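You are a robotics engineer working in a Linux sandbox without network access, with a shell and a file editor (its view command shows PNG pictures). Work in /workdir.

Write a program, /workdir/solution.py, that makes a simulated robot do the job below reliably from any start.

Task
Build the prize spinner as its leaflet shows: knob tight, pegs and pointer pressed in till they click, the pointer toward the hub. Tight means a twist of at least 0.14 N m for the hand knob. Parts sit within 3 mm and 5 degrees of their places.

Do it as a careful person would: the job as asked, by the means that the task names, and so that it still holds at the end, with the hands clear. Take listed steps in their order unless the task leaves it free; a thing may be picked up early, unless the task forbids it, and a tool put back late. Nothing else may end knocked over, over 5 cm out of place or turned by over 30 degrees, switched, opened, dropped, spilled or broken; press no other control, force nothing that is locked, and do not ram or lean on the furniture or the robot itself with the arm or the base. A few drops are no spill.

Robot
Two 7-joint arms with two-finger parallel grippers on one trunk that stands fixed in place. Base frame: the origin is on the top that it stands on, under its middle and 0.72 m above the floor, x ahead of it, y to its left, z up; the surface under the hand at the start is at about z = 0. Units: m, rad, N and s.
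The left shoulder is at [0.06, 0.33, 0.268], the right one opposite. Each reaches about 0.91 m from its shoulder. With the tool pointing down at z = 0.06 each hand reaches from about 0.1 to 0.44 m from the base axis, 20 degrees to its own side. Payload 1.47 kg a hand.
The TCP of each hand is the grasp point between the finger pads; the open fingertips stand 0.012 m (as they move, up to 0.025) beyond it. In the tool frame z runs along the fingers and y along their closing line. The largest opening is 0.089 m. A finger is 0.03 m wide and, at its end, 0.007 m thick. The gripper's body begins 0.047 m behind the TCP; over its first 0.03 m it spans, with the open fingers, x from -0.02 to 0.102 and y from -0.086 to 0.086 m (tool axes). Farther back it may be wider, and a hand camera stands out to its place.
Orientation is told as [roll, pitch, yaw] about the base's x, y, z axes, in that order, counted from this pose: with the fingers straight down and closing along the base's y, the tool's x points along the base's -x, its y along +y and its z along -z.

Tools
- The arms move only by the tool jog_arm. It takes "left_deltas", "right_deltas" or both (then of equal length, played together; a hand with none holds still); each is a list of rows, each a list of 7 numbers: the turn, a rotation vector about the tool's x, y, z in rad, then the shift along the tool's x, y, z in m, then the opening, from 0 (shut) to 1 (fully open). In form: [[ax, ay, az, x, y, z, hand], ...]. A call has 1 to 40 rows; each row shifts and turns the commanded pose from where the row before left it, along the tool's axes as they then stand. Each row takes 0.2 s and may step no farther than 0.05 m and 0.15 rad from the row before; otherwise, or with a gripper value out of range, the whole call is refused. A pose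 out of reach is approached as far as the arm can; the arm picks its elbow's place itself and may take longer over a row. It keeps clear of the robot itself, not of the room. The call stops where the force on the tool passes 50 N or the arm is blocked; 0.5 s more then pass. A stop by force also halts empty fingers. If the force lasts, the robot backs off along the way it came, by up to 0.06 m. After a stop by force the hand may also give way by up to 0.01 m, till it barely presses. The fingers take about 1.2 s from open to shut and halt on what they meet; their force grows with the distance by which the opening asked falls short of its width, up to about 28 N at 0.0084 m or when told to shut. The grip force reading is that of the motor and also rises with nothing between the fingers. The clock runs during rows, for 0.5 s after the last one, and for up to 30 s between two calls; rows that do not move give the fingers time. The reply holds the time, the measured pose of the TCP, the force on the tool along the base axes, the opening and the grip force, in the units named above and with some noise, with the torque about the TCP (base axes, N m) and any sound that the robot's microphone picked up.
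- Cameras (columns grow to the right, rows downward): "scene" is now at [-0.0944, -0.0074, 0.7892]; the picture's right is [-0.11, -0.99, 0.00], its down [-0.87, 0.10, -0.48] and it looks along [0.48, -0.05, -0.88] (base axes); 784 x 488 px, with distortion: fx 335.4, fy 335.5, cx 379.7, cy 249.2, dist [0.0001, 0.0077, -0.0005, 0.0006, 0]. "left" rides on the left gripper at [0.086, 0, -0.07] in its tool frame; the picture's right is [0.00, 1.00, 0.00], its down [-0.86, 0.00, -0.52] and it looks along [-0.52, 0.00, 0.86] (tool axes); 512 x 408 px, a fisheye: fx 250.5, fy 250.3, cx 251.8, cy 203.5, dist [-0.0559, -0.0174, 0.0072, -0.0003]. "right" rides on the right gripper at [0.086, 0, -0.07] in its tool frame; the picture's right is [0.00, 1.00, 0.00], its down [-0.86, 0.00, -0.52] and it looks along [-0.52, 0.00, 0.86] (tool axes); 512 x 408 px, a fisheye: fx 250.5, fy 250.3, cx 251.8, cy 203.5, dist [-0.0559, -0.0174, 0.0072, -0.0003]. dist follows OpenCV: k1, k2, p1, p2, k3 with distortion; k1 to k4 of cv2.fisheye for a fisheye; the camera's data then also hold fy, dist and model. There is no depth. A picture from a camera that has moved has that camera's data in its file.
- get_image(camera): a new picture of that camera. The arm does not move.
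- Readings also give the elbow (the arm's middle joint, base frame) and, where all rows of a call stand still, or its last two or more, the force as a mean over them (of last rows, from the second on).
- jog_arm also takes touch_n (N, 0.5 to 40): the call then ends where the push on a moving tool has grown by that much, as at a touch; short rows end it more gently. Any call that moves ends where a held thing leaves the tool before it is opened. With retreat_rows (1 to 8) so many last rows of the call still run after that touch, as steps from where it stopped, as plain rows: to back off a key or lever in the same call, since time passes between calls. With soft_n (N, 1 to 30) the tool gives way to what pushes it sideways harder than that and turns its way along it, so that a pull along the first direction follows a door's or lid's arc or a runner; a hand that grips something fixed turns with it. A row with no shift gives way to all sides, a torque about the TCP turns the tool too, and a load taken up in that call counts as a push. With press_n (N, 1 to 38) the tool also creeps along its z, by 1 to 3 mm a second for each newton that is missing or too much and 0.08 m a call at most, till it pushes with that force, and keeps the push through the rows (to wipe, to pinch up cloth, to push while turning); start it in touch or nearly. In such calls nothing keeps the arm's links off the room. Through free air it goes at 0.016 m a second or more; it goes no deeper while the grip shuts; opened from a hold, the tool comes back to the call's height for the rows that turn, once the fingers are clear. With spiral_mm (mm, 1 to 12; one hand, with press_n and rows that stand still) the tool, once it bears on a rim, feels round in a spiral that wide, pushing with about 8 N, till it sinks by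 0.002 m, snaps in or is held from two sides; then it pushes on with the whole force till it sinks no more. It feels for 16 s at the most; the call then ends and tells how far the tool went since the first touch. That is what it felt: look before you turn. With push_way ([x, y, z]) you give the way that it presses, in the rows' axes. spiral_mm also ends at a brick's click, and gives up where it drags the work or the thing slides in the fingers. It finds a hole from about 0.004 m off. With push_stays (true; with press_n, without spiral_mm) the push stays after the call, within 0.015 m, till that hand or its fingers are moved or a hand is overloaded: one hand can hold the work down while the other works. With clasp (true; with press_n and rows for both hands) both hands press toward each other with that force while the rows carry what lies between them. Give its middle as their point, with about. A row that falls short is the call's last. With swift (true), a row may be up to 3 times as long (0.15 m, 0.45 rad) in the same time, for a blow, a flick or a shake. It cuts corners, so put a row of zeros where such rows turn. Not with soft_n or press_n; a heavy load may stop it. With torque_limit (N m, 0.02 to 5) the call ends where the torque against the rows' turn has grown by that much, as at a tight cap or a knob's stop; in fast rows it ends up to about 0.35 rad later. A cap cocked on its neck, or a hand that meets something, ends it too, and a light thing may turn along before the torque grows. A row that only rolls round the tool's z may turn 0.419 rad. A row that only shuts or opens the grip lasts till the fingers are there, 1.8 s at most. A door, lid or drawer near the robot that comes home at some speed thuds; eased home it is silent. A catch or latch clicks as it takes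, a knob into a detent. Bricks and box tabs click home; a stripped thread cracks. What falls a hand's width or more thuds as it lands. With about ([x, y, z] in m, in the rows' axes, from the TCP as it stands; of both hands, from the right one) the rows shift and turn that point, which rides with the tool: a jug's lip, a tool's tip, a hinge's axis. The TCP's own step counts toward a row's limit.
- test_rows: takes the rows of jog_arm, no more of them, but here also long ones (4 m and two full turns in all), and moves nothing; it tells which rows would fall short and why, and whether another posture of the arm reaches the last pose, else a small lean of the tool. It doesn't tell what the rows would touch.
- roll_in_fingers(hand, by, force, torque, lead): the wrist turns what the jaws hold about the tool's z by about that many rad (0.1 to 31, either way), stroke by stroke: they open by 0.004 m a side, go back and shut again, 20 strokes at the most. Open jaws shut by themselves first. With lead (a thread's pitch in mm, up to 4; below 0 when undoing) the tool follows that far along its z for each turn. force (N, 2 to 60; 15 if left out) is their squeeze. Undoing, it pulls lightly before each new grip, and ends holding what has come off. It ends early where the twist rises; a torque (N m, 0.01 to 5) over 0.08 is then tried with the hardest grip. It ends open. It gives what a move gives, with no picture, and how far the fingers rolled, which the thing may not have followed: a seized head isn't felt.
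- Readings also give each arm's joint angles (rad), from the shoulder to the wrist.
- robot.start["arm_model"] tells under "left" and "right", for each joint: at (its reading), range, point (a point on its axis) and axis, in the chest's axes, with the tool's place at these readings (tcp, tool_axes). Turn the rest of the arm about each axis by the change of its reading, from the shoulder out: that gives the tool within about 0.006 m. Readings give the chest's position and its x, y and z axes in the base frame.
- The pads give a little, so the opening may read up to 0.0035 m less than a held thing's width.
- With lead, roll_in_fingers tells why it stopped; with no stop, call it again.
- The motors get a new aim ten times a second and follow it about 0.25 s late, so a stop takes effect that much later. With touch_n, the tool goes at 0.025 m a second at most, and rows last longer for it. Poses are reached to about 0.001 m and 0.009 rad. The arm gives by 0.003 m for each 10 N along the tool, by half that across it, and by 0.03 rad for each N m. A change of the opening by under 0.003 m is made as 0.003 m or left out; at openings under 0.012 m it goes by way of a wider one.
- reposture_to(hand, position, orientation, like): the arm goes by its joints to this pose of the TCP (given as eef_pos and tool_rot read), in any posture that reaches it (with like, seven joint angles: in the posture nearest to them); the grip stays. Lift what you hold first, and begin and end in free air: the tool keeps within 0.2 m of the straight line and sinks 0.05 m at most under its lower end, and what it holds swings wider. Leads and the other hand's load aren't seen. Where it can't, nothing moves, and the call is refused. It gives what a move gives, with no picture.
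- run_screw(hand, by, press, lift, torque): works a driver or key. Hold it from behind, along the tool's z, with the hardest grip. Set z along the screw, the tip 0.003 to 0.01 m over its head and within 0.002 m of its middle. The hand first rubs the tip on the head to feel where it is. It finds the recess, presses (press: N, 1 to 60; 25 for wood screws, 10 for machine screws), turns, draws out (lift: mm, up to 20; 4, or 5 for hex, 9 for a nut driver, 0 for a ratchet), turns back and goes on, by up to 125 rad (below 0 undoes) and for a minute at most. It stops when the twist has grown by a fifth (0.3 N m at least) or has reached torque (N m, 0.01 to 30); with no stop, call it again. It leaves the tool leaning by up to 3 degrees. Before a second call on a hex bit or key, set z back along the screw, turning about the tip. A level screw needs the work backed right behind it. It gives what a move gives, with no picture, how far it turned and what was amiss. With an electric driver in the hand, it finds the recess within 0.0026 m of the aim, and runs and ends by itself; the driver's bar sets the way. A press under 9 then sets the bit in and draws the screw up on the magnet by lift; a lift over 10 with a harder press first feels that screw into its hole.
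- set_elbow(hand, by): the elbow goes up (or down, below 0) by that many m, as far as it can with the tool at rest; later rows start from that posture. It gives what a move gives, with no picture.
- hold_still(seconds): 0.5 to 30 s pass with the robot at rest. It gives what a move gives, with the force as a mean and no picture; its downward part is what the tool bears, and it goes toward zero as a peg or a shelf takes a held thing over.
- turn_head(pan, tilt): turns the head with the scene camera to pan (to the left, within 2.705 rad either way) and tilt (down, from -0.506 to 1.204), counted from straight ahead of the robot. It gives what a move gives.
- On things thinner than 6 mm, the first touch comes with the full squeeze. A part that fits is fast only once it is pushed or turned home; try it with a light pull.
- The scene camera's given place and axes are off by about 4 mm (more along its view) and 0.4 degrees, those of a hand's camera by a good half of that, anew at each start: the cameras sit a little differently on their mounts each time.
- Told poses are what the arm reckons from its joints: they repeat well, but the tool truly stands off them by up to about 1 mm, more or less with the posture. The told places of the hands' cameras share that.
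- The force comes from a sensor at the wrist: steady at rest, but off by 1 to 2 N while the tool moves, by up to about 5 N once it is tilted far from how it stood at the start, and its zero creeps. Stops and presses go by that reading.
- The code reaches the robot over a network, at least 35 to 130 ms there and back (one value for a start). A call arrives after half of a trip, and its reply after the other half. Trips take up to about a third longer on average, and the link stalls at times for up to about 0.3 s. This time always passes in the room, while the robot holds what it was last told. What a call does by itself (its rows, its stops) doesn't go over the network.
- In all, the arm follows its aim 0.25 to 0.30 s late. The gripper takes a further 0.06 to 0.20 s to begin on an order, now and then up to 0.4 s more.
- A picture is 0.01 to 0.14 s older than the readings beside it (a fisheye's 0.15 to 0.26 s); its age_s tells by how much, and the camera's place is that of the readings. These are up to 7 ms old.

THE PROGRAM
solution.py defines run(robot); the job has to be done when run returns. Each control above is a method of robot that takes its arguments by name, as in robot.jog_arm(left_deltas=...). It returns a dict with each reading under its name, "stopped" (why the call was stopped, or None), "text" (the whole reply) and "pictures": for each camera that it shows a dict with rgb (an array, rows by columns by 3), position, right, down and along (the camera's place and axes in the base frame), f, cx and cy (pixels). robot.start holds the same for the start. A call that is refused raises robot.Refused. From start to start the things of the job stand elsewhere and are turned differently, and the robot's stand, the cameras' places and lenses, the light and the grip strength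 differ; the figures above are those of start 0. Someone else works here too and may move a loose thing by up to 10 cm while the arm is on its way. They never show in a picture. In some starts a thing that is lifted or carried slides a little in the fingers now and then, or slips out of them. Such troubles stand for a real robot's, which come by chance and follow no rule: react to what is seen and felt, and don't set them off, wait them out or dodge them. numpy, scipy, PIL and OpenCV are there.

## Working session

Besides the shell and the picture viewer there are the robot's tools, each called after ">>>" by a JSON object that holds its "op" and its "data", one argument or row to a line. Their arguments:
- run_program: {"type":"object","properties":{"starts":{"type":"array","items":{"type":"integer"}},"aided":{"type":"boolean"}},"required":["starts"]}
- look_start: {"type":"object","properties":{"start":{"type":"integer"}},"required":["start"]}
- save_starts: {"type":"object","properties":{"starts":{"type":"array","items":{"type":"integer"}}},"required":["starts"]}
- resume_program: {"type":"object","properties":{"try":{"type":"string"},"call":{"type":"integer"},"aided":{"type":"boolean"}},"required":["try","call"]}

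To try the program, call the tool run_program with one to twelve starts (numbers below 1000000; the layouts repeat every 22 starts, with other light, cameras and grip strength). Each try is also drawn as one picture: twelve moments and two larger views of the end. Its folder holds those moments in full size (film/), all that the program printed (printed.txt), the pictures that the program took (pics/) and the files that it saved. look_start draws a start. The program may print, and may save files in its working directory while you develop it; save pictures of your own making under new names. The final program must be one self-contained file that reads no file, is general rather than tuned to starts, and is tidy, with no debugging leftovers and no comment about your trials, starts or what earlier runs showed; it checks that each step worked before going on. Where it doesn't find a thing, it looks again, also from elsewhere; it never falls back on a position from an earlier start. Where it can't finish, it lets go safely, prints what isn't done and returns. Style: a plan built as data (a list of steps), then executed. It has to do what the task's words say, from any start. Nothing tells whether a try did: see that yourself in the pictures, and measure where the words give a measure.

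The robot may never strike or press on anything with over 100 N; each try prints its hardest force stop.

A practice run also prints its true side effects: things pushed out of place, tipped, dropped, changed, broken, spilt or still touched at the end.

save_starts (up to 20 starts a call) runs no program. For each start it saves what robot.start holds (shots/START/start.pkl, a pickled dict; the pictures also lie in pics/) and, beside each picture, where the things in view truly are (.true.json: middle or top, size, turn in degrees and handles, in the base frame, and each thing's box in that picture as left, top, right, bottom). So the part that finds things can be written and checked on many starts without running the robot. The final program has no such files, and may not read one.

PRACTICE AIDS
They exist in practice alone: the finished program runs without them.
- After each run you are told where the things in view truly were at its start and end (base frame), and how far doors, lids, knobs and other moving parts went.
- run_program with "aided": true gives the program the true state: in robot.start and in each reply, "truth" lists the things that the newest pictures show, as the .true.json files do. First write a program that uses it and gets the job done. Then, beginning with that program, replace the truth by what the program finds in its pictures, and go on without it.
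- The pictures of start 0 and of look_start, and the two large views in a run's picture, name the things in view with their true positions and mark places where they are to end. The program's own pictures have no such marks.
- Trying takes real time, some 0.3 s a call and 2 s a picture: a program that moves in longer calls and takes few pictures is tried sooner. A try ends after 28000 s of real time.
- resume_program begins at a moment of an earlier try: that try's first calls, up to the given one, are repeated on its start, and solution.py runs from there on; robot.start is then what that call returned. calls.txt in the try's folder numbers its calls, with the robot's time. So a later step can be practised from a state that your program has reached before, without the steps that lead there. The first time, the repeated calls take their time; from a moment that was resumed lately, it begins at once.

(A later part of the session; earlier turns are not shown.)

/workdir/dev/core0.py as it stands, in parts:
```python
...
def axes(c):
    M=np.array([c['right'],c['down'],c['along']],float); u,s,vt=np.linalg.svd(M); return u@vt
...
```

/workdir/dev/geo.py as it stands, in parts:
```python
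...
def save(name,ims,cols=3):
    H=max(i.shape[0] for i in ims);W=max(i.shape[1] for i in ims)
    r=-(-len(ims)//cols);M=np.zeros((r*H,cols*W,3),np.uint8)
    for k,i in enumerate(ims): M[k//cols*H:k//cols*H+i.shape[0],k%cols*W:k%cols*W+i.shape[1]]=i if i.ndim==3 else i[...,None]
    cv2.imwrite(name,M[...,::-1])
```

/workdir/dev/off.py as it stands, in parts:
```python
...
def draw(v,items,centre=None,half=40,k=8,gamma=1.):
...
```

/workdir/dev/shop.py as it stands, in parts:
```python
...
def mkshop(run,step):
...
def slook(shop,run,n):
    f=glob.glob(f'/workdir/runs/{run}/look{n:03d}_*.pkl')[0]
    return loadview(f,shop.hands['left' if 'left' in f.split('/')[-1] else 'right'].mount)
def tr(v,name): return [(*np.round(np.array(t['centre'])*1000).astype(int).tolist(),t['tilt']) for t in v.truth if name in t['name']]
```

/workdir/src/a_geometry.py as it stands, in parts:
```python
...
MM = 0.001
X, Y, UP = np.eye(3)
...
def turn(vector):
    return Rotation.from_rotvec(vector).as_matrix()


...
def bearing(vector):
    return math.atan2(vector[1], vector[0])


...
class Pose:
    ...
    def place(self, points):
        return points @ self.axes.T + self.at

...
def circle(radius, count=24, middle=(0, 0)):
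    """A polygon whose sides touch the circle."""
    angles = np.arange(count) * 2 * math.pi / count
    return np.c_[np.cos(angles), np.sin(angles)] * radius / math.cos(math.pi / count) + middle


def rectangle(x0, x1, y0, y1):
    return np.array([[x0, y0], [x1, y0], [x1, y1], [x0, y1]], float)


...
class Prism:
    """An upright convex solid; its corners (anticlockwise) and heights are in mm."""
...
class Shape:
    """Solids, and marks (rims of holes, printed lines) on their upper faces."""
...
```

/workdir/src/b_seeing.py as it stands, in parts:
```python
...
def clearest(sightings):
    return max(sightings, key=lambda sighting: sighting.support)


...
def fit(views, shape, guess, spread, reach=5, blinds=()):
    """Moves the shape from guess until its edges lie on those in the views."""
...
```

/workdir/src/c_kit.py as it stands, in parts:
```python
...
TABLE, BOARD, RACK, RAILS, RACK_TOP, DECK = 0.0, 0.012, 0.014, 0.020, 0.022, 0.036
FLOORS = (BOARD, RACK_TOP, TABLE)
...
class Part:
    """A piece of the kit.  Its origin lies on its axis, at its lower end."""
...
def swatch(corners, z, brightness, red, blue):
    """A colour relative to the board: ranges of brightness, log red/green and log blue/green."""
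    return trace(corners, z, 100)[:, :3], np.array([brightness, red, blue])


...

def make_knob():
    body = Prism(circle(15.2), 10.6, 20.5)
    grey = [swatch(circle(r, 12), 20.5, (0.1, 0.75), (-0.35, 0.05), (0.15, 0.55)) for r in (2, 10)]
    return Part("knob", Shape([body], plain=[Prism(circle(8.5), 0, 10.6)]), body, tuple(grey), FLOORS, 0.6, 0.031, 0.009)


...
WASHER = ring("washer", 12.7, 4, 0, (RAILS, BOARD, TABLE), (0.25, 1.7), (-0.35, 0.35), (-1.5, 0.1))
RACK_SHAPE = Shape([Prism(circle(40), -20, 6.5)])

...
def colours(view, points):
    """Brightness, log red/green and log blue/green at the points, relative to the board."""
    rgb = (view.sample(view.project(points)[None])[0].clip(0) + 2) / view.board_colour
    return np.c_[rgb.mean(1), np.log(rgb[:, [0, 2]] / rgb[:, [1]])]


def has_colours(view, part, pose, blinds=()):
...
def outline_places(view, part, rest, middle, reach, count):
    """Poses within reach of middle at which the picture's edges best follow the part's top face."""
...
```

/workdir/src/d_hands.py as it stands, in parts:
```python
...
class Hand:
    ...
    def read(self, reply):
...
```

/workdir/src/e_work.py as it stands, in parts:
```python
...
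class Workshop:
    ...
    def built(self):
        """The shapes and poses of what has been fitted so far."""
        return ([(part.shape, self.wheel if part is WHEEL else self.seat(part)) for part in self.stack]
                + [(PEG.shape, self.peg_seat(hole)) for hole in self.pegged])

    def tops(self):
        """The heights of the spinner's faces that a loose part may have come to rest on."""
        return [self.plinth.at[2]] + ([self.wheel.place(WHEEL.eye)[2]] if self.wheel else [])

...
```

View /workdir/v/p8.png

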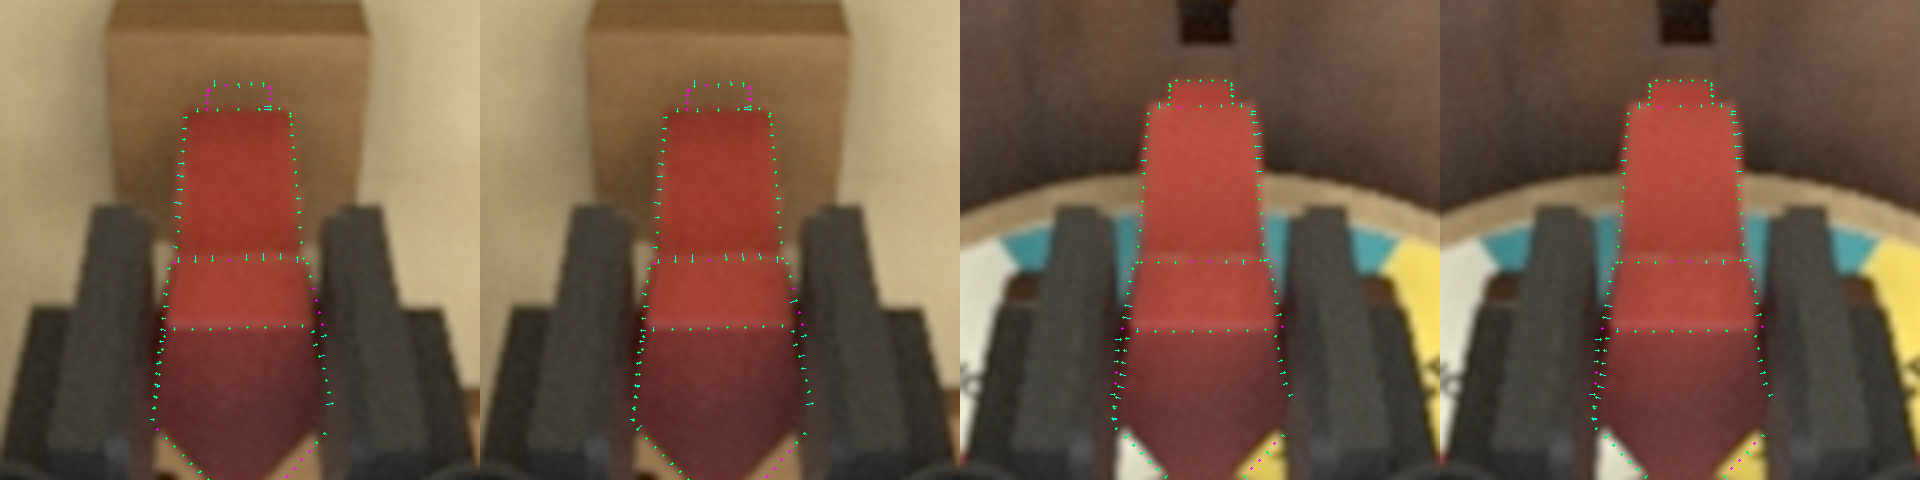

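```bash
cd /workdir && cat > dev/x7.py <<'E'
exec(open('/workdir/dev/shop.py').read())
ims=[];big=[]
for run,n,p in (('039_start6',91,(.284,-.197,.025)),('039_start6',92,(.284,-.197,.025)),('039_start6',99,(.284,-.197,.025)),('038_start0',93,(.249,-.191,.018))):
    shop=mkshop(run,20); v=slook(shop,run,n)
    big.append(cv2.resize(draw(v,[],None,k=1),(480,382))); ims.append(cv2.resize(draw(v,[],np.array(p),40,6,.7),(480,480))[49:431])
save('v/p8.png',big+ims,4)
E
python3 dev/x7.py; ls runs/039_start6/film
```

```text
00_0s.png
01_34s.png
02_61s.png
03_98s.png
04_140s.png
05_180s.png
06_387s.png
07_482s.png
08_669s.png
09_921s.png
10_1026s.png
11_1182s.png
```

View /workdir/v/p8.png

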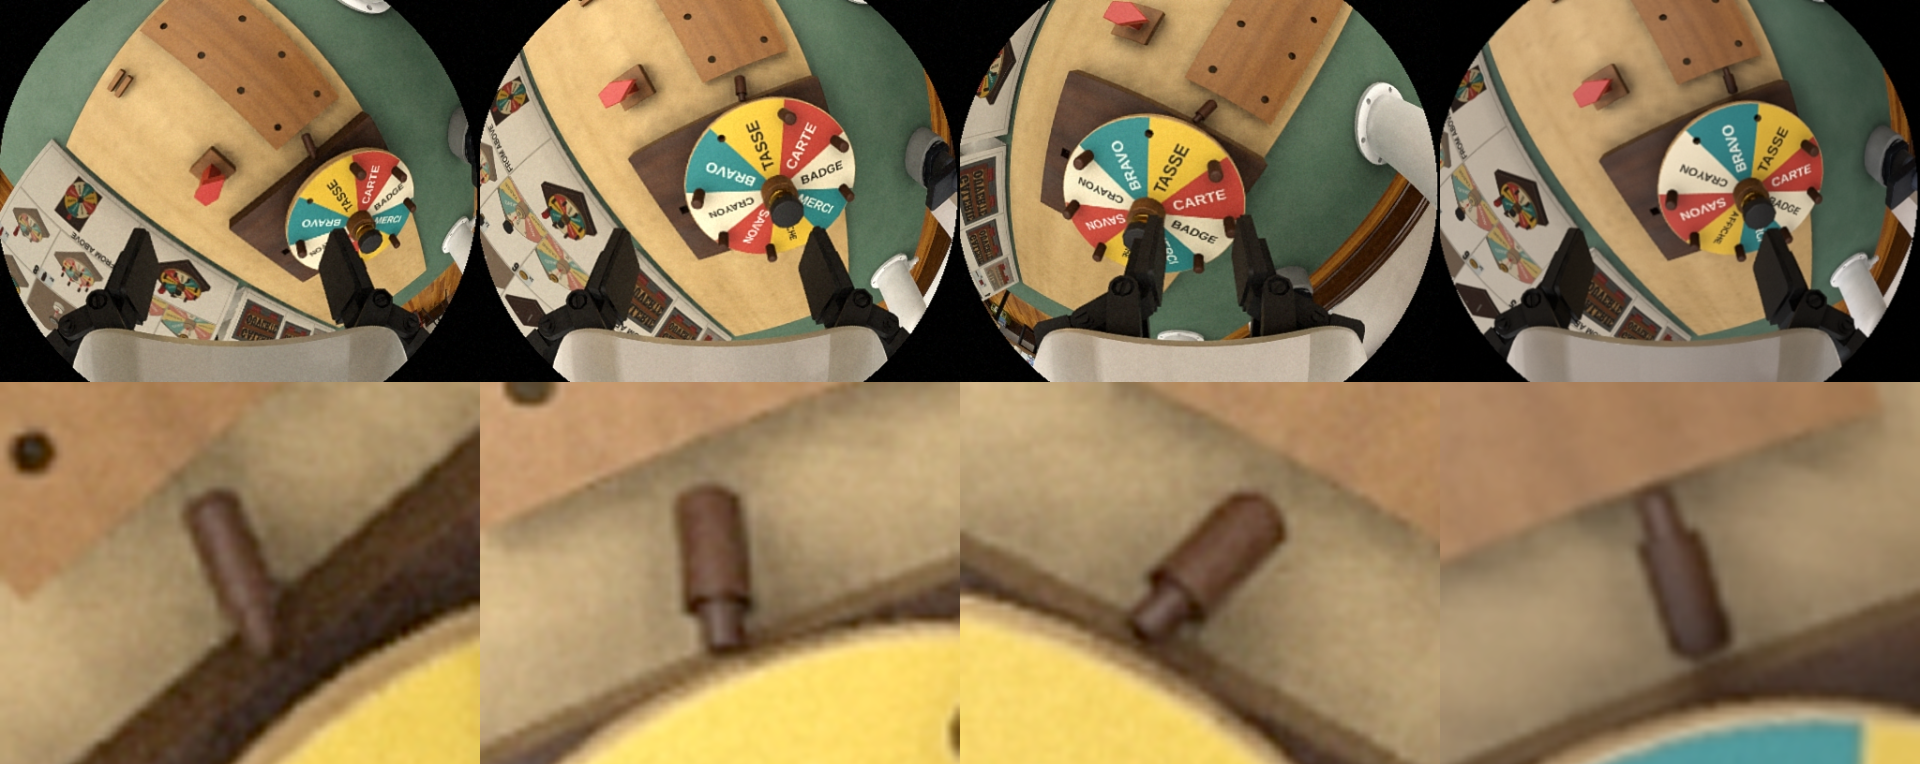

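```bash
cd /workdir && cat >> src/c_kit.py <<'E'


def settle_toppled(views, pose, blinds):
    """Fits a peg, either way round and level or leaning, where a lying one seems to be."""
    guesses = (Pose(pose.place(TOPPLED.eye), turn(UP * (pose.yaw + half_turn)) @ turn(Y * tilt)) @ Pose(-PEG_MIDDLE)
               for half_turn in (0, math.pi) for tilt in np.radians([90, 60, 120]))
    return clearest(fit(views, TOPPLED.shape, guess, [3 * MM] * 3 + [0.15, 0.15, 0], 3, blinds) for guess in guesses)


def find_toppled(view, middle, reach, blinds, rests):
    """The sightings of pegs that lie or lean within reach of middle, the clearest first."""
    found = [settle_toppled([view], pose, blinds)
             for rest in rests for pose in outline_places(view, TOPPLED, rest, middle, reach, 40)
             if has_colours(view, TOPPLED, pose, blinds)]
    return sorted((sighting for sighting in found if sighting.support > TOPPLED.clarity and sighting.count >= 30),
                  key=lambda sighting: -sighting.support)
E
python3 - <<'E'
def sub(path, old, new, count=1):
    s=open(path).read()
    assert s.count(old)==count, (path, old[:60], s.count(old))
    open(path,'w').write(s.replace(old,new))
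sub('/workdir/src/c_kit.py','''def make_knob():''','''def make_toppled_peg():
    shape = Shape([Prism(circle(5.8), 8, 28, 1.5), Prism(circle(3.1, 16), 0, 8, 1.5)])
    outline = Prism(rectangle(-10, 10, -5.8, 5.8), 0, 5.8, 1.5)
    wood = swatch(rectangle(-6, 6, -2, 2), 8, (0.1, 0.65), (-0.15, 0.5), (-0.3, 0.45))
    return Part("toppled peg", shape, outline, (wood,), FLOORS, 0.6, 0.0116, turns=np.radians(np.arange(0, 180, 12)))


def make_knob():''')
sub('/workdir/src/c_kit.py','''RACK_SHAPE =''','''TOPPLED, PEG_MIDDLE = make_toppled_peg(), UP * 0.018
RACK_SHAPE =''')
E
cat > dev/x7.py <<'E'
exec(open('/workdir/dev/shop.py').read())
ims=[]
for run,n in (('039_start6',49),('039_start6',91),('039_start6',92),('039_start6',94),('039_start6',99),('038_start0',92),('038_start0',93),('039_start5',39),('039_start7',39)):
    step=max(k for k in range(27) if glob.glob(f'runs/{run}/state{k:02d}.txt') and eval(open(f'runs/{run}/state{k:02d}.txt').read())['call']<{49:222,39:190}.get(n,9999)) 
    shop=mkshop(run,step); v=slook(shop,run,n); t=time.time()
    f=find_toppled(v,v.camera.at,.22,shop.built(),[BOARD,RACK_TOP,*shop.tops()])
    print(run,n,'%.1fs'%(time.time()-t),[p for p in tr(v,'peg') if p[3]>20])
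    for s in f[:5]: print('   ',s.pose.place(UP*.015)/MM,'tilt %.0f dir %.0f sup %.2f'%(np.degrees(s.pose.tilt),np.degrees(bearing(s.pose.axes[:,2])),s.support),s.count, colours(v,s.pose.place(PEG_MIDDLE)[None]))
    if f: ims.append(draw(v,[(TOPPLED.shape,f[0].pose)],f[0].pose.place(PEG_MIDDLE),25,6,.7))
save('v/p8.png',ims,5)
E
python3 dev/x7.py
```

```text
039_start6 49 1.4s [(284, -197, 25, 129)]
    [495.83  39.24  81.38] tilt 46 dir 6 sup 0.80 95 [[ 0.38 -0.12  0.3 ]]
    [498.91  -4.71  79.68] tilt 82 dir 114 sup 0.80 101 [[ 0.37 -0.12  0.32]]
    [ 393.5  -243.34   17.67] tilt 64 dir 170 sup 0.74 75 [[0.52 0.21 0.05]]
    [ 391.25 -240.96   24.32] tilt 65 dir 171 sup 0.71 76 [[0.52 0.21 0.04]]
    [ 380.63 -235.96   36.93] tilt 70 dir 0 sup 0.70 96 [[0.52 0.21 0.05]]
039_start6 91 4.3s [(285, -198, 24, 122)]
    [ 283.24 -206.34   34.98] tilt 56 dir -101 sup 0.87 71 [[0.37 0.22 0.16]]
    [ 283.05 -199.53   18.84] tilt 55 dir -101 sup 0.84 70 [[0.38 0.24 0.19]]
    [ 283.05 -202.59   25.42] tilt 54 dir -101 sup 0.84 70 [[0.37 0.24 0.19]]
    [ 378.16 -401.98   34.21] tilt 66 dir -3 sup 0.81 81 [[0.82 0.11 0.06]]
    [ 267.03 -100.35   73.61] tilt 97 dir -173 sup 0.80 50 [[ 0.75 -0.11  0.16]]
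039_start6 92 1.8s [(285, -198, 24, 122)]
    [ 284.77 -199.09   31.92] tilt 124 dir -112 sup 0.93 88 [[0.32 0.24 0.02]]
    [ 284.45 -198.44   26.31] tilt 122 dir -112 sup 0.92 90 [[0.32 0.23 0.01]]
    [ 283.97 -198.06   23.24] tilt 121 dir -109 sup 0.81 93 [[ 0.32  0.24 -0.  ]]
    [ 385.5  -239.11   44.2 ] tilt 66 dir 0 sup 0.79 84 [[0.6  0.16 0.  ]]
    [ 393.61 -239.71   26.23] tilt 66 dir 1 sup 0.75 84 [[ 0.59  0.18 -0.03]]
039_start6 94 4.9s [(285, -198, 24, 122)]
    [ 284.26 -201.24   28.71] tilt 120 dir -109 sup 0.86 105 [[0.36 0.17 0.17]]
    [ 282.51 -203.48   20.48] tilt 53 dir 68 sup 0.85 80 [[0.37 0.17 0.17]]
    [ 283.75 -207.87   37.61] tilt 61 dir -100 sup 0.83 73 [[0.37 0.18 0.18]]
    [ 271.85 -191.1    37.86] tilt 90 dir -179 sup 0.77 104 [[ 0.15  0.41 -0.26]]
    [ 416.3  -176.95   12.52] tilt 105 dir 173 sup 0.77 82 [[ 0.23  0.24 -0.28]]
039_start6 99 2.1s [(285, -198, 24, 122)]
    [ 285.4  -199.02   30.8 ] tilt 123 dir -112 sup 0.90 93 [[0.37 0.21 0.06]]
    [ 370.57 -239.07   49.59] tilt 76 dir 1 sup 0.83 102 [[0.49 0.2  0.01]]
    [ 283.58 -197.86   20.07] tilt 129 dir -109 sup 0.80 94 [[0.37 0.22 0.06]]
    [ 398.47 -238.64   29.65] tilt 55 dir -179 sup 0.78 73 [[ 0.64  0.16 -0.01]]
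    [ 284.58 -198.58   26.03] tilt 130 dir -112 sup 0.74 94 [[0.37 0.21 0.06]]
038_start0 92 4.9s [(249, -191, 18, 90)]
    [ 249.9  -183.56   16.93] tilt 51 dir -89 sup 0.85 68 [[0.22 0.23 0.08]]
    [ 250.67 -187.18   23.48] tilt 51 dir -89 sup 0.84 68 [[0.22 0.24 0.08]]
    [ 249.04 -192.6    18.22] tilt 114 dir -87 sup 0.81 84 [[0.21 0.26 0.08]]
    [ 240.3  -188.94   14.8 ] tilt 61 dir 90 sup 0.80 83 [[ 0.44  0.05 -0.05]]
    [ 249.2  -192.96   18.96] tilt 114 dir -88 sup 0.80 84 [[0.21 0.26 0.08]]
038_start0 93 2.8s [(249, -191, 18, 90)]
    [ 249.61 -191.18   18.41] tilt 54 dir 76 sup 0.85 79 [[0.3  0.14 0.19]]
    [ 251.54 -193.69   29.47] tilt 89 dir 84 sup 0.85 96 [[0.3  0.16 0.2 ]]
    [ 252.17 -193.37   33.34] tilt 79 dir 83 sup 0.80 83 [[0.3  0.13 0.17]]
    [ 256.27 -196.67   59.35] tilt 79 dir 87 sup 0.71 83 [[0.26 0.2  0.11]]
    [ 358.6  -230.27   36.62] tilt 77 dir -3 sup 0.71 102 [[ 0.44  0.18 -0.01]]
039_start5 39 5.0s []
    [ 228.88 -222.84   39.1 ] tilt 47 dir -60 sup 0.96 67 [[0.38 0.12 0.13]]
    [ 225.86 -217.86   27.05] tilt 51 dir -58 sup 0.91 69 [[0.37 0.13 0.12]]
    [ 296.52 -399.03   17.45] tilt 43 dir 101 sup 0.90 69 [[0.43 0.16 0.19]]
    [ 288.52 -214.69   26.09] tilt 47 dir -94 sup 0.89 70 [[0.39 0.16 0.16]]
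    [ 223.54 -214.07   17.89] tilt 54 dir -57 sup 0.84 70 [[0.36 0.14 0.11]]
039_start7 39 4.6s []
    [ 218.68 -212.08   26.4 ] tilt 54 dir -60 sup 0.96 70 [[0.32 0.2  0.1 ]]
    [ 214.88 -270.35   16.67] tilt 41 dir -38 sup 0.94 69 [[0.43 0.15 0.19]]
    [ 216.92 -209.09   19.7 ] tilt 56 dir -60 sup 0.93 70 [[0.32 0.2  0.1 ]]
    [ 222.51 -218.58   41.18] tilt 48 dir -59 sup 0.91 67 [[0.34 0.18 0.12]]
    [ 281.38 -214.15   28.77] tilt 45 dir -89 sup 0.91 67 [[0.38 0.19 0.15]]
```

View /workdir/v/p8.png

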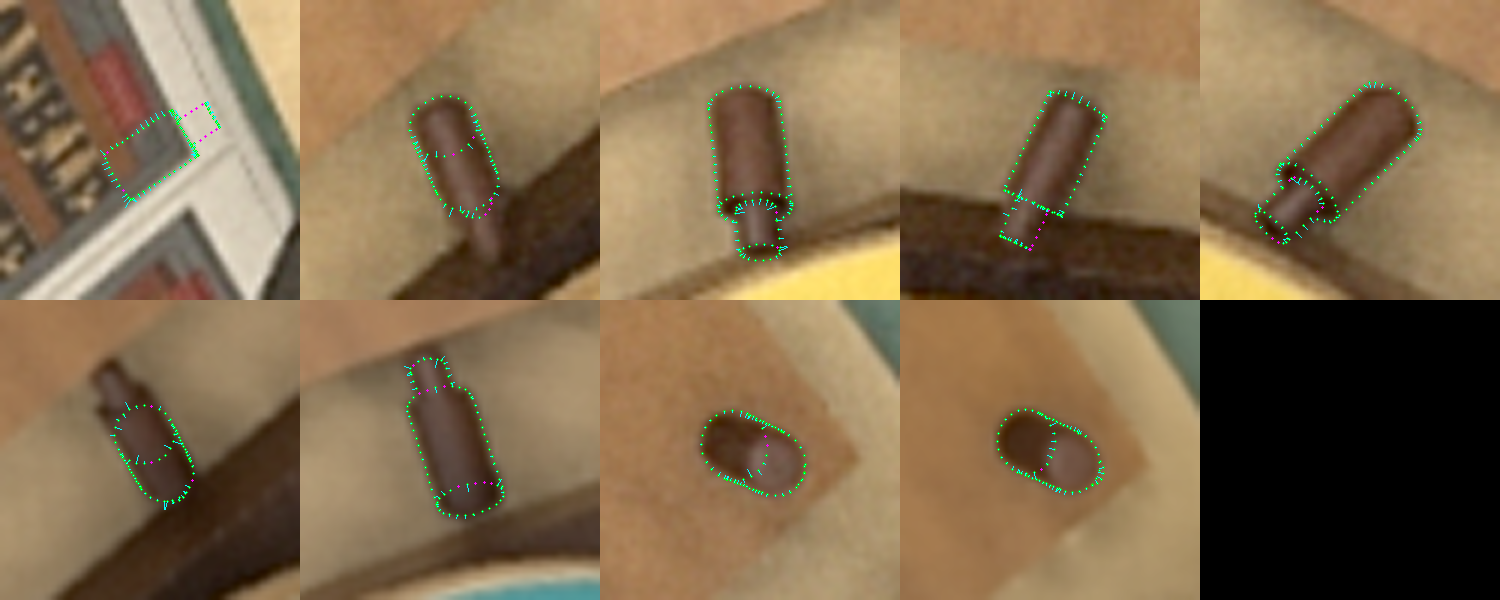

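```bash
cd /workdir && wc -l src/*.py && cat src/a_geometry.py src/b_seeing.py
```

```text
  194 src/a_geometry.py
  167 src/b_seeing.py
  226 src/c_kit.py
  236 src/d_hands.py
  652 src/e_work.py
   67 src/f_plan.py
 1542 total
"""Builds the prize spinner with two arms, guided by the hand cameras.

The steps are listed in PLAN at the end of the file.  Units: m, rad, N, s.
"""
import math
import time
from dataclasses import dataclass, field
from functools import cached_property

import cv2
import numpy as np
from scipy.ndimage import gaussian_filter1d
from scipy.spatial.transform import Rotation

MM = 0.001
X, Y, UP = np.eye(3)
TOOL_DOWN = np.diag([-1.0, 1.0, -1.0])


class Trouble(Exception):
    """A step cannot be carried on."""


# ------------------------------------------------------------------ geometry

def turn(vector):
    return Rotation.from_rotvec(vector).as_matrix()


def turn_vector(matrix):
    return Rotation.from_matrix(matrix).as_rotvec()


def unit(vector):
    return vector / (np.linalg.norm(vector, axis=-1, keepdims=True) + 1e-12)


def level(vector):
    return vector * [1, 1, 0]


def heading(angle):
    return np.array([math.cos(angle), math.sin(angle), 0.0])


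def bearing(vector):
    return math.atan2(vector[1], vector[0])


def wrap(angle, period=2 * math.pi):
    return (angle + period / 2) % period - period / 2


def sunflower(number):
    """The numbered point of a pattern that fills the ground around its middle evenly."""
    return 0.25 * MM * math.sqrt(number) * heading(2.4 * number)


def swing(a, b):
    """The shortest turn from direction a to direction b."""
    axis = np.cross(a, b)
    return turn(unit(axis) * math.atan2(np.linalg.norm(axis), np.dot(a, b)))


def downward(yaw, lean=0.0):
    """Tool axes with the fingers down; lean tips them about their closing line."""
    return turn(UP * yaw) @ turn(Y * lean) @ TOOL_DOWN


@dataclass
class Pose:
    at: np.ndarray
    axes: np.ndarray = field(default_factory=lambda: np.eye(3))

    def __matmul__(self, other):
        return Pose(self.place(other.at), self.axes @ other.axes)

    def place(self, points):
        return points @ self.axes.T + self.at

    def inverse(self):
        return Pose(-self.at @ self.axes, self.axes.T)

    def shifted(self, by):
        return Pose(self.at + by, self.axes)

    def spun(self, angle):
        """Turned about the plumb line through its origin."""
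        return Pose(self.at, turn(UP * angle) @ self.axes)

    def nudged(self, change):
        """Shifted by change[:3] and turned by change[3:] along its own axes."""
        return self @ Pose(change[:3], turn(change[3:]))

    @property
    def yaw(self):
        return bearing((swing(self.axes[:, 2], UP) @ self.axes)[:, 0])

    @property
    def tilt(self):
        return math.acos(np.clip(self.axes[2, 2], -1, 1))


def tool_yaw(tool):
    return Pose(tool.at, tool.axes @ TOOL_DOWN).yaw


# -------------------------------------------------------------------- shapes

def circle(radius, count=24, middle=(0, 0)):
    """A polygon whose sides touch the circle."""
    angles = np.arange(count) * 2 * math.pi / count
    return np.c_[np.cos(angles), np.sin(angles)] * radius / math.cos(math.pi / count) + middle


def rectangle(x0, x1, y0, y1):
    return np.array([[x0, y0], [x1, y0], [x1, y1], [x0, y1]], float)


def trace(corners, z, spacing=3.0, closed=True):
    """Points and tangents (rows of six) along a level polygon given in mm."""
    corners = np.c_[corners, np.full(len(corners), z)]
    ends = np.roll(corners, -1, 0) if closed else corners[1:]
    rows = []
    for a, b in zip(corners, ends):
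        count = max(1, round(np.linalg.norm(b - a) / spacing))
        rows += [np.r_[(a + (b - a) * (i + 0.5) / count) * MM, unit(b - a)] for i in range(count)]
    return np.array(rows)


class Prism:
    """An upright convex solid; its corners (anticlockwise) and heights are in mm."""

    def __init__(self, corners, low, high, spacing=3.0, domed=False):
        self.top, self.bottom = trace(corners, high, spacing), trace(corners, low, spacing)
        self.domed = domed
        self.corners = np.c_[corners, np.zeros(len(corners))] * MM
        self.sides = unit(np.cross(np.roll(self.corners, -1, 0) - self.corners, UP))
        self.normals = np.r_[self.sides, [UP, -UP]]
        self.limits = np.r_[(self.sides * self.corners).sum(1), high * MM, -low * MM]
        count = max(1, round((high - low) / spacing))
        self.heights = (low + (high - low) * (np.arange(count) + 0.5) / count) * MM

    def edges(self, eye):
        """Its rims, and the upright edges that bound it as seen from eye."""
        facing = ((eye - self.corners) * self.sides).sum(1) > 0
        uprights = [np.r_[corner + UP * z, UP]
                    for corner in self.corners[facing != np.roll(facing, 1)] for z in self.heights]
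        top = self.top
        if self.domed:
            top = top[((eye - top[:, :3]) * np.cross(top[:, 3:], UP)).sum(1) < 0]
        return np.r_[top, self.bottom, np.reshape(uprights, (-1, 6))]

    def hides(self, points, eye, margin):
        outside = points @ self.normals.T - self.limits - margin
        rate = (eye - points) @ self.normals.T + 1e-12
        crossing = -outside / rate
        enters = np.where(rate < 0, crossing, 0).max(1)
        leaves = np.where(rate > 0, crossing, 1).min(1)
        return np.maximum(enters, 0) < np.minimum(leaves, 1)


class Shape:
    """Solids, and marks (rims of holes, printed lines) on their upper faces."""

    def __init__(self, solids, marks=(), plain=()):
        self.solids = list(solids) + list(plain)
        self.outlined = solids
        self.marks = np.concatenate([np.zeros((0, 6)), *marks])

    def hides(self, points, eye, margin):
        hidden = np.zeros(len(points), bool)
        for solid in self.solids:
            hidden |= solid.hides(points, eye, margin)
        return hidden

    def edges(self, eye):
        """Points and tangents of the edges that show from eye, in its own axes."""
        edges = np.concatenate([self.marks] + [solid.edges(eye) for solid in self.outlined])
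        return edges[~self.hides(edges[:, :3], eye, -0.15 * MM)]


def finger_shape(width):
    half = width / MM / 2
    sections = ((half + 0.8, half + 9, -20, 25), (half + 0.8, half + 14, -20, 8), (half + 1, half + 38, -60, -17))
    return Shape([Prism(rectangle(-15, 15, *sorted((side * inner, side * outer))), low, high, 5)
                  for side in (-1, 1) for inner, outer, low, high in sections])


def hand_points(width):
    """Points all over the hand's underside, in the tool's axes."""
    body = [[x, y, -47] for x in range(-20, 103, 10) for y in range(-85, 86, 10) if x <= 20 or abs(y) <= 35]
    return np.concatenate([solid.top[:, :3] for solid in finger_shape(width).solids] + [np.array(body) * MM])


# -------------------------------------------------------------------- seeing

def told_pose(picture):
    u, _, vt = np.linalg.svd(np.array([picture["right"], picture["down"], picture["along"]]).T)
    return Pose(np.array(picture["position"], float), u @ vt)


class View:
    """One picture of a hand's fisheye camera."""

    LAST_ROW = 335
    WIDEST_ANGLE = 0.98

    def __init__(self, picture, tool, mount):
        self.image = picture["rgb"].astype(np.float32)
        self.focal = np.array([picture["f"], picture["fy"]])
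        self.centre = np.array([picture["cx"], picture["cy"]])
        self.distortion = np.r_[picture["dist"][:4][::-1], 1]
        self.told = told_pose(picture)
        self.camera = self.told.nudged(mount)
        self.tool = tool
        self.blinds = []        # shapes and poses of what is in the way

    @cached_property
    def board_colour(self):
        """The colour of the tan board, against which other colours are judged."""
        pixels = self.image[:self.LAST_ROW:4, ::4].reshape(-1, 3) + 1
        green, blue = pixels[:, 1:].T / pixels[:, 0]
        tan = pixels[(green > 0.72) & (green < 1.03) & (blue > 0.36) & (blue < 0.72) & (pixels[:, 0] > 70)]
        if len(tan) < 50:
            return np.array([200.0, 170.0, 115.0])
        return np.median(tan[tan[:, 1] >= np.percentile(tan[:, 1], 40)], axis=0)

    def project(self, points, camera=None):
        camera = camera or self.camera
        local = (points - camera.at) @ camera.axes
        across = np.hypot(local[..., 0], local[..., 1]) + 1e-12
        angle = np.arctan2(across, local[..., 2])
        spread = angle * np.polyval(self.distortion, np.minimum(angle, 1.3) ** 2) / across
        return local[..., :2] * spread[..., None] * self.focal + self.centre

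    def frames(self, points):
        pixels = self.project(points)
        ahead = unit(points - self.camera.at) @ self.camera.axes[:, 2]
        return ((ahead > math.cos(self.WIDEST_ANGLE)) & (pixels > 5).all(-1)
                & (pixels < [self.image.shape[1] - 6, self.LAST_ROW]).all(-1))

    def shows(self, points, blinds=()):
        shown = self.frames(points)
        for shape, pose in [*self.blinds, *blinds]:
            back = pose.inverse()
            shown &= ~shape.hides(back.place(points), back.place(self.camera.at), 0.8 * MM)
        return shown

    def sample(self, pixels):
        pixels = pixels.astype(np.float32)
        return cv2.remap(self.image, pixels[..., 0], pixels[..., 1], cv2.INTER_CUBIC)

    def match(self, shape, pose, reach, blinds=()):
        """Pairs the shape's visible edges with picture edges up to reach pixels away."""
        edges = shape.edges(pose.inverse().place(self.camera.at))
        edges = edges[self.shows(pose.place(edges[:, :3]), blinds)]
        if not len(edges):
            return Matches(self, np.zeros((0, 3)), *np.zeros((2, 0, 2)), np.zeros(0))
        pixels = self.project(pose.place(edges[:, :3]))
        along = unit(self.project(pose.place(edges[:, :3] + 0.1 * MM * edges[:, 3:])) - pixels)
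        across = along[:, ::-1] * [1, -1]
        steps = np.arange(-reach - 2, reach + 2.01, 0.25)
        line = pixels[:, None] + steps[:, None] * across[:, None]
        profile = sum(self.sample(line + side * along[:, None]) for side in (-0.8, 0, 0.8)) / 3
        slope = 4 * np.linalg.norm(gaussian_filter1d(profile, 2.5, axis=1, order=1), axis=2)
        before, peak, after = slope[:, :-2], slope[:, 1:-1], slope[:, 2:]
        steps = steps[1:-1]
        is_peak = (peak >= before) & (peak > after) & (abs(steps) <= reach)
        merit = is_peak * peak * np.exp(-0.5 * (steps / (0.7 * reach)) ** 2)
        best = np.arange(len(edges)), merit.argmax(1)
        bend = np.minimum(before[best] - 2 * peak[best] + after[best], -1e-6)
        offset = steps[best[1]] + 0.25 * np.clip(0.5 * (before[best] - after[best]) / bend, -1, 1)
        contrast = is_peak[best] * peak[best] / (4 + 0.06 * profile.mean((1, 2)))
        return Matches(self, edges[:, :3], pixels + offset[:, None] * across, across, np.clip(contrast, 0, 1) ** 2)


@dataclass
class Matches:
    view: View
    points: np.ndarray
    pixels: np.ndarray
    across: np.ndarray
    weights: np.ndarray

    def misses(self, pose, camera=None):
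        return ((self.view.project(pose.place(self.points), camera) - self.pixels) * self.across).sum(1)


@dataclass
class Sighting:
    pose: Pose
    support: float      # share of the visible edges that the picture confirms
    count: int          # number of visible edge points


def clearest(sightings):
    return max(sightings, key=lambda sighting: sighting.support)


def solve(misses, weights, change, spread, scale):
    """Improves change by robust least squares; its parts are expected to lie within spread."""
    spread = np.asarray(spread, float)
    free = np.flatnonzero(spread)
    change = change.copy()
    for _ in range(3):
        now = misses(change)
        slopes = np.array([misses(change + 1e-6 * np.eye(len(spread))[i]) - now for i in free]).T / 1e-6
        trust = weights / (scale ** 2 + now ** 2)
        normal = slopes.T @ (slopes * trust[:, None]) + np.diag(spread[free] ** -2)
        change[free] -= np.linalg.solve(normal, slopes.T @ (trust * now) + change[free] / spread[free] ** 2)
    return change


def fit(views, shape, guess, spread, reach=5, blinds=()):
    """Moves the shape from guess until its edges lie on those in the views."""
    def misses(change):
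        return np.concatenate([matches.misses(guess.nudged(change)) for matches in found])

    change = np.zeros(6)
    for limit in [r for r in (12, 8, 5, 3, 2) if r <= reach] + [1.5, 1.5]:
        found = [view.match(shape, guess.nudged(change), limit, blinds) for view in views]
        weights = np.concatenate([matches.weights for matches in found])
        if len(weights) < 6:
            return Sighting(guess, 0.0, len(weights))
        change = solve(misses, weights, change, spread, limit / 4)
    support = np.mean((abs(misses(change)) < 0.9) * np.sqrt(weights))
    return Sighting(guess.nudged(change), float(support), len(weights))


def crossing(views, points):
    """Where the lines from the views' cameras through the points come closest together."""
    rays = [unit(point - view.camera.at) for view, point in zip(views, points)]
    across = [1.002 * np.eye(3) - np.outer(ray, ray) for ray in rays]
    return np.linalg.solve(sum(across), sum(matrix @ point for matrix, point in zip(across, points)))


def finger_middle(view, width):
    """Where along the tool's y the middle between the fingertips shows, or None if they are unclear."""
    places = []
    for side in (-1, 1):
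        edge = np.array([[0.015, side * (width / 2 + 0.0073), z, *UP] for z in np.linspace(0.017, 0.023, 8)])
        sighting = fit([view], Shape([], [edge]), view.tool, [0, 2 * MM, 0, 0, 0, 0], 3)
        if sighting.support < 0.8:
            return None
        places.append((view.tool.inverse() @ sighting.pose).at[1])
    return np.mean(places) if abs(places[0] - places[1]) < 2.5 * MM else None


def calibrate(views, shape, guess):
    """Finds how the camera really sits on its mount, from views of one thing that lies still."""
    def misses(change):
        return np.concatenate([m.misses(guess.nudged(change[:6]), m.view.told.nudged(change[6:])) for m in found])

    found = [view.match(shape, fit([view], shape, guess, FREE, 8).pose, 1.5) for view in views]
    weights = np.concatenate([matches.weights for matches in found])
    change = np.zeros(12)
    for scale in (3, 1, 0.5, 0.4):
        change = solve(misses, weights, change, FREE + [1 * MM] * 3 + [0.002] * 3, scale)
    return change[6:], guess.nudged(change[:6]), float(np.median(abs(misses(change))))
```

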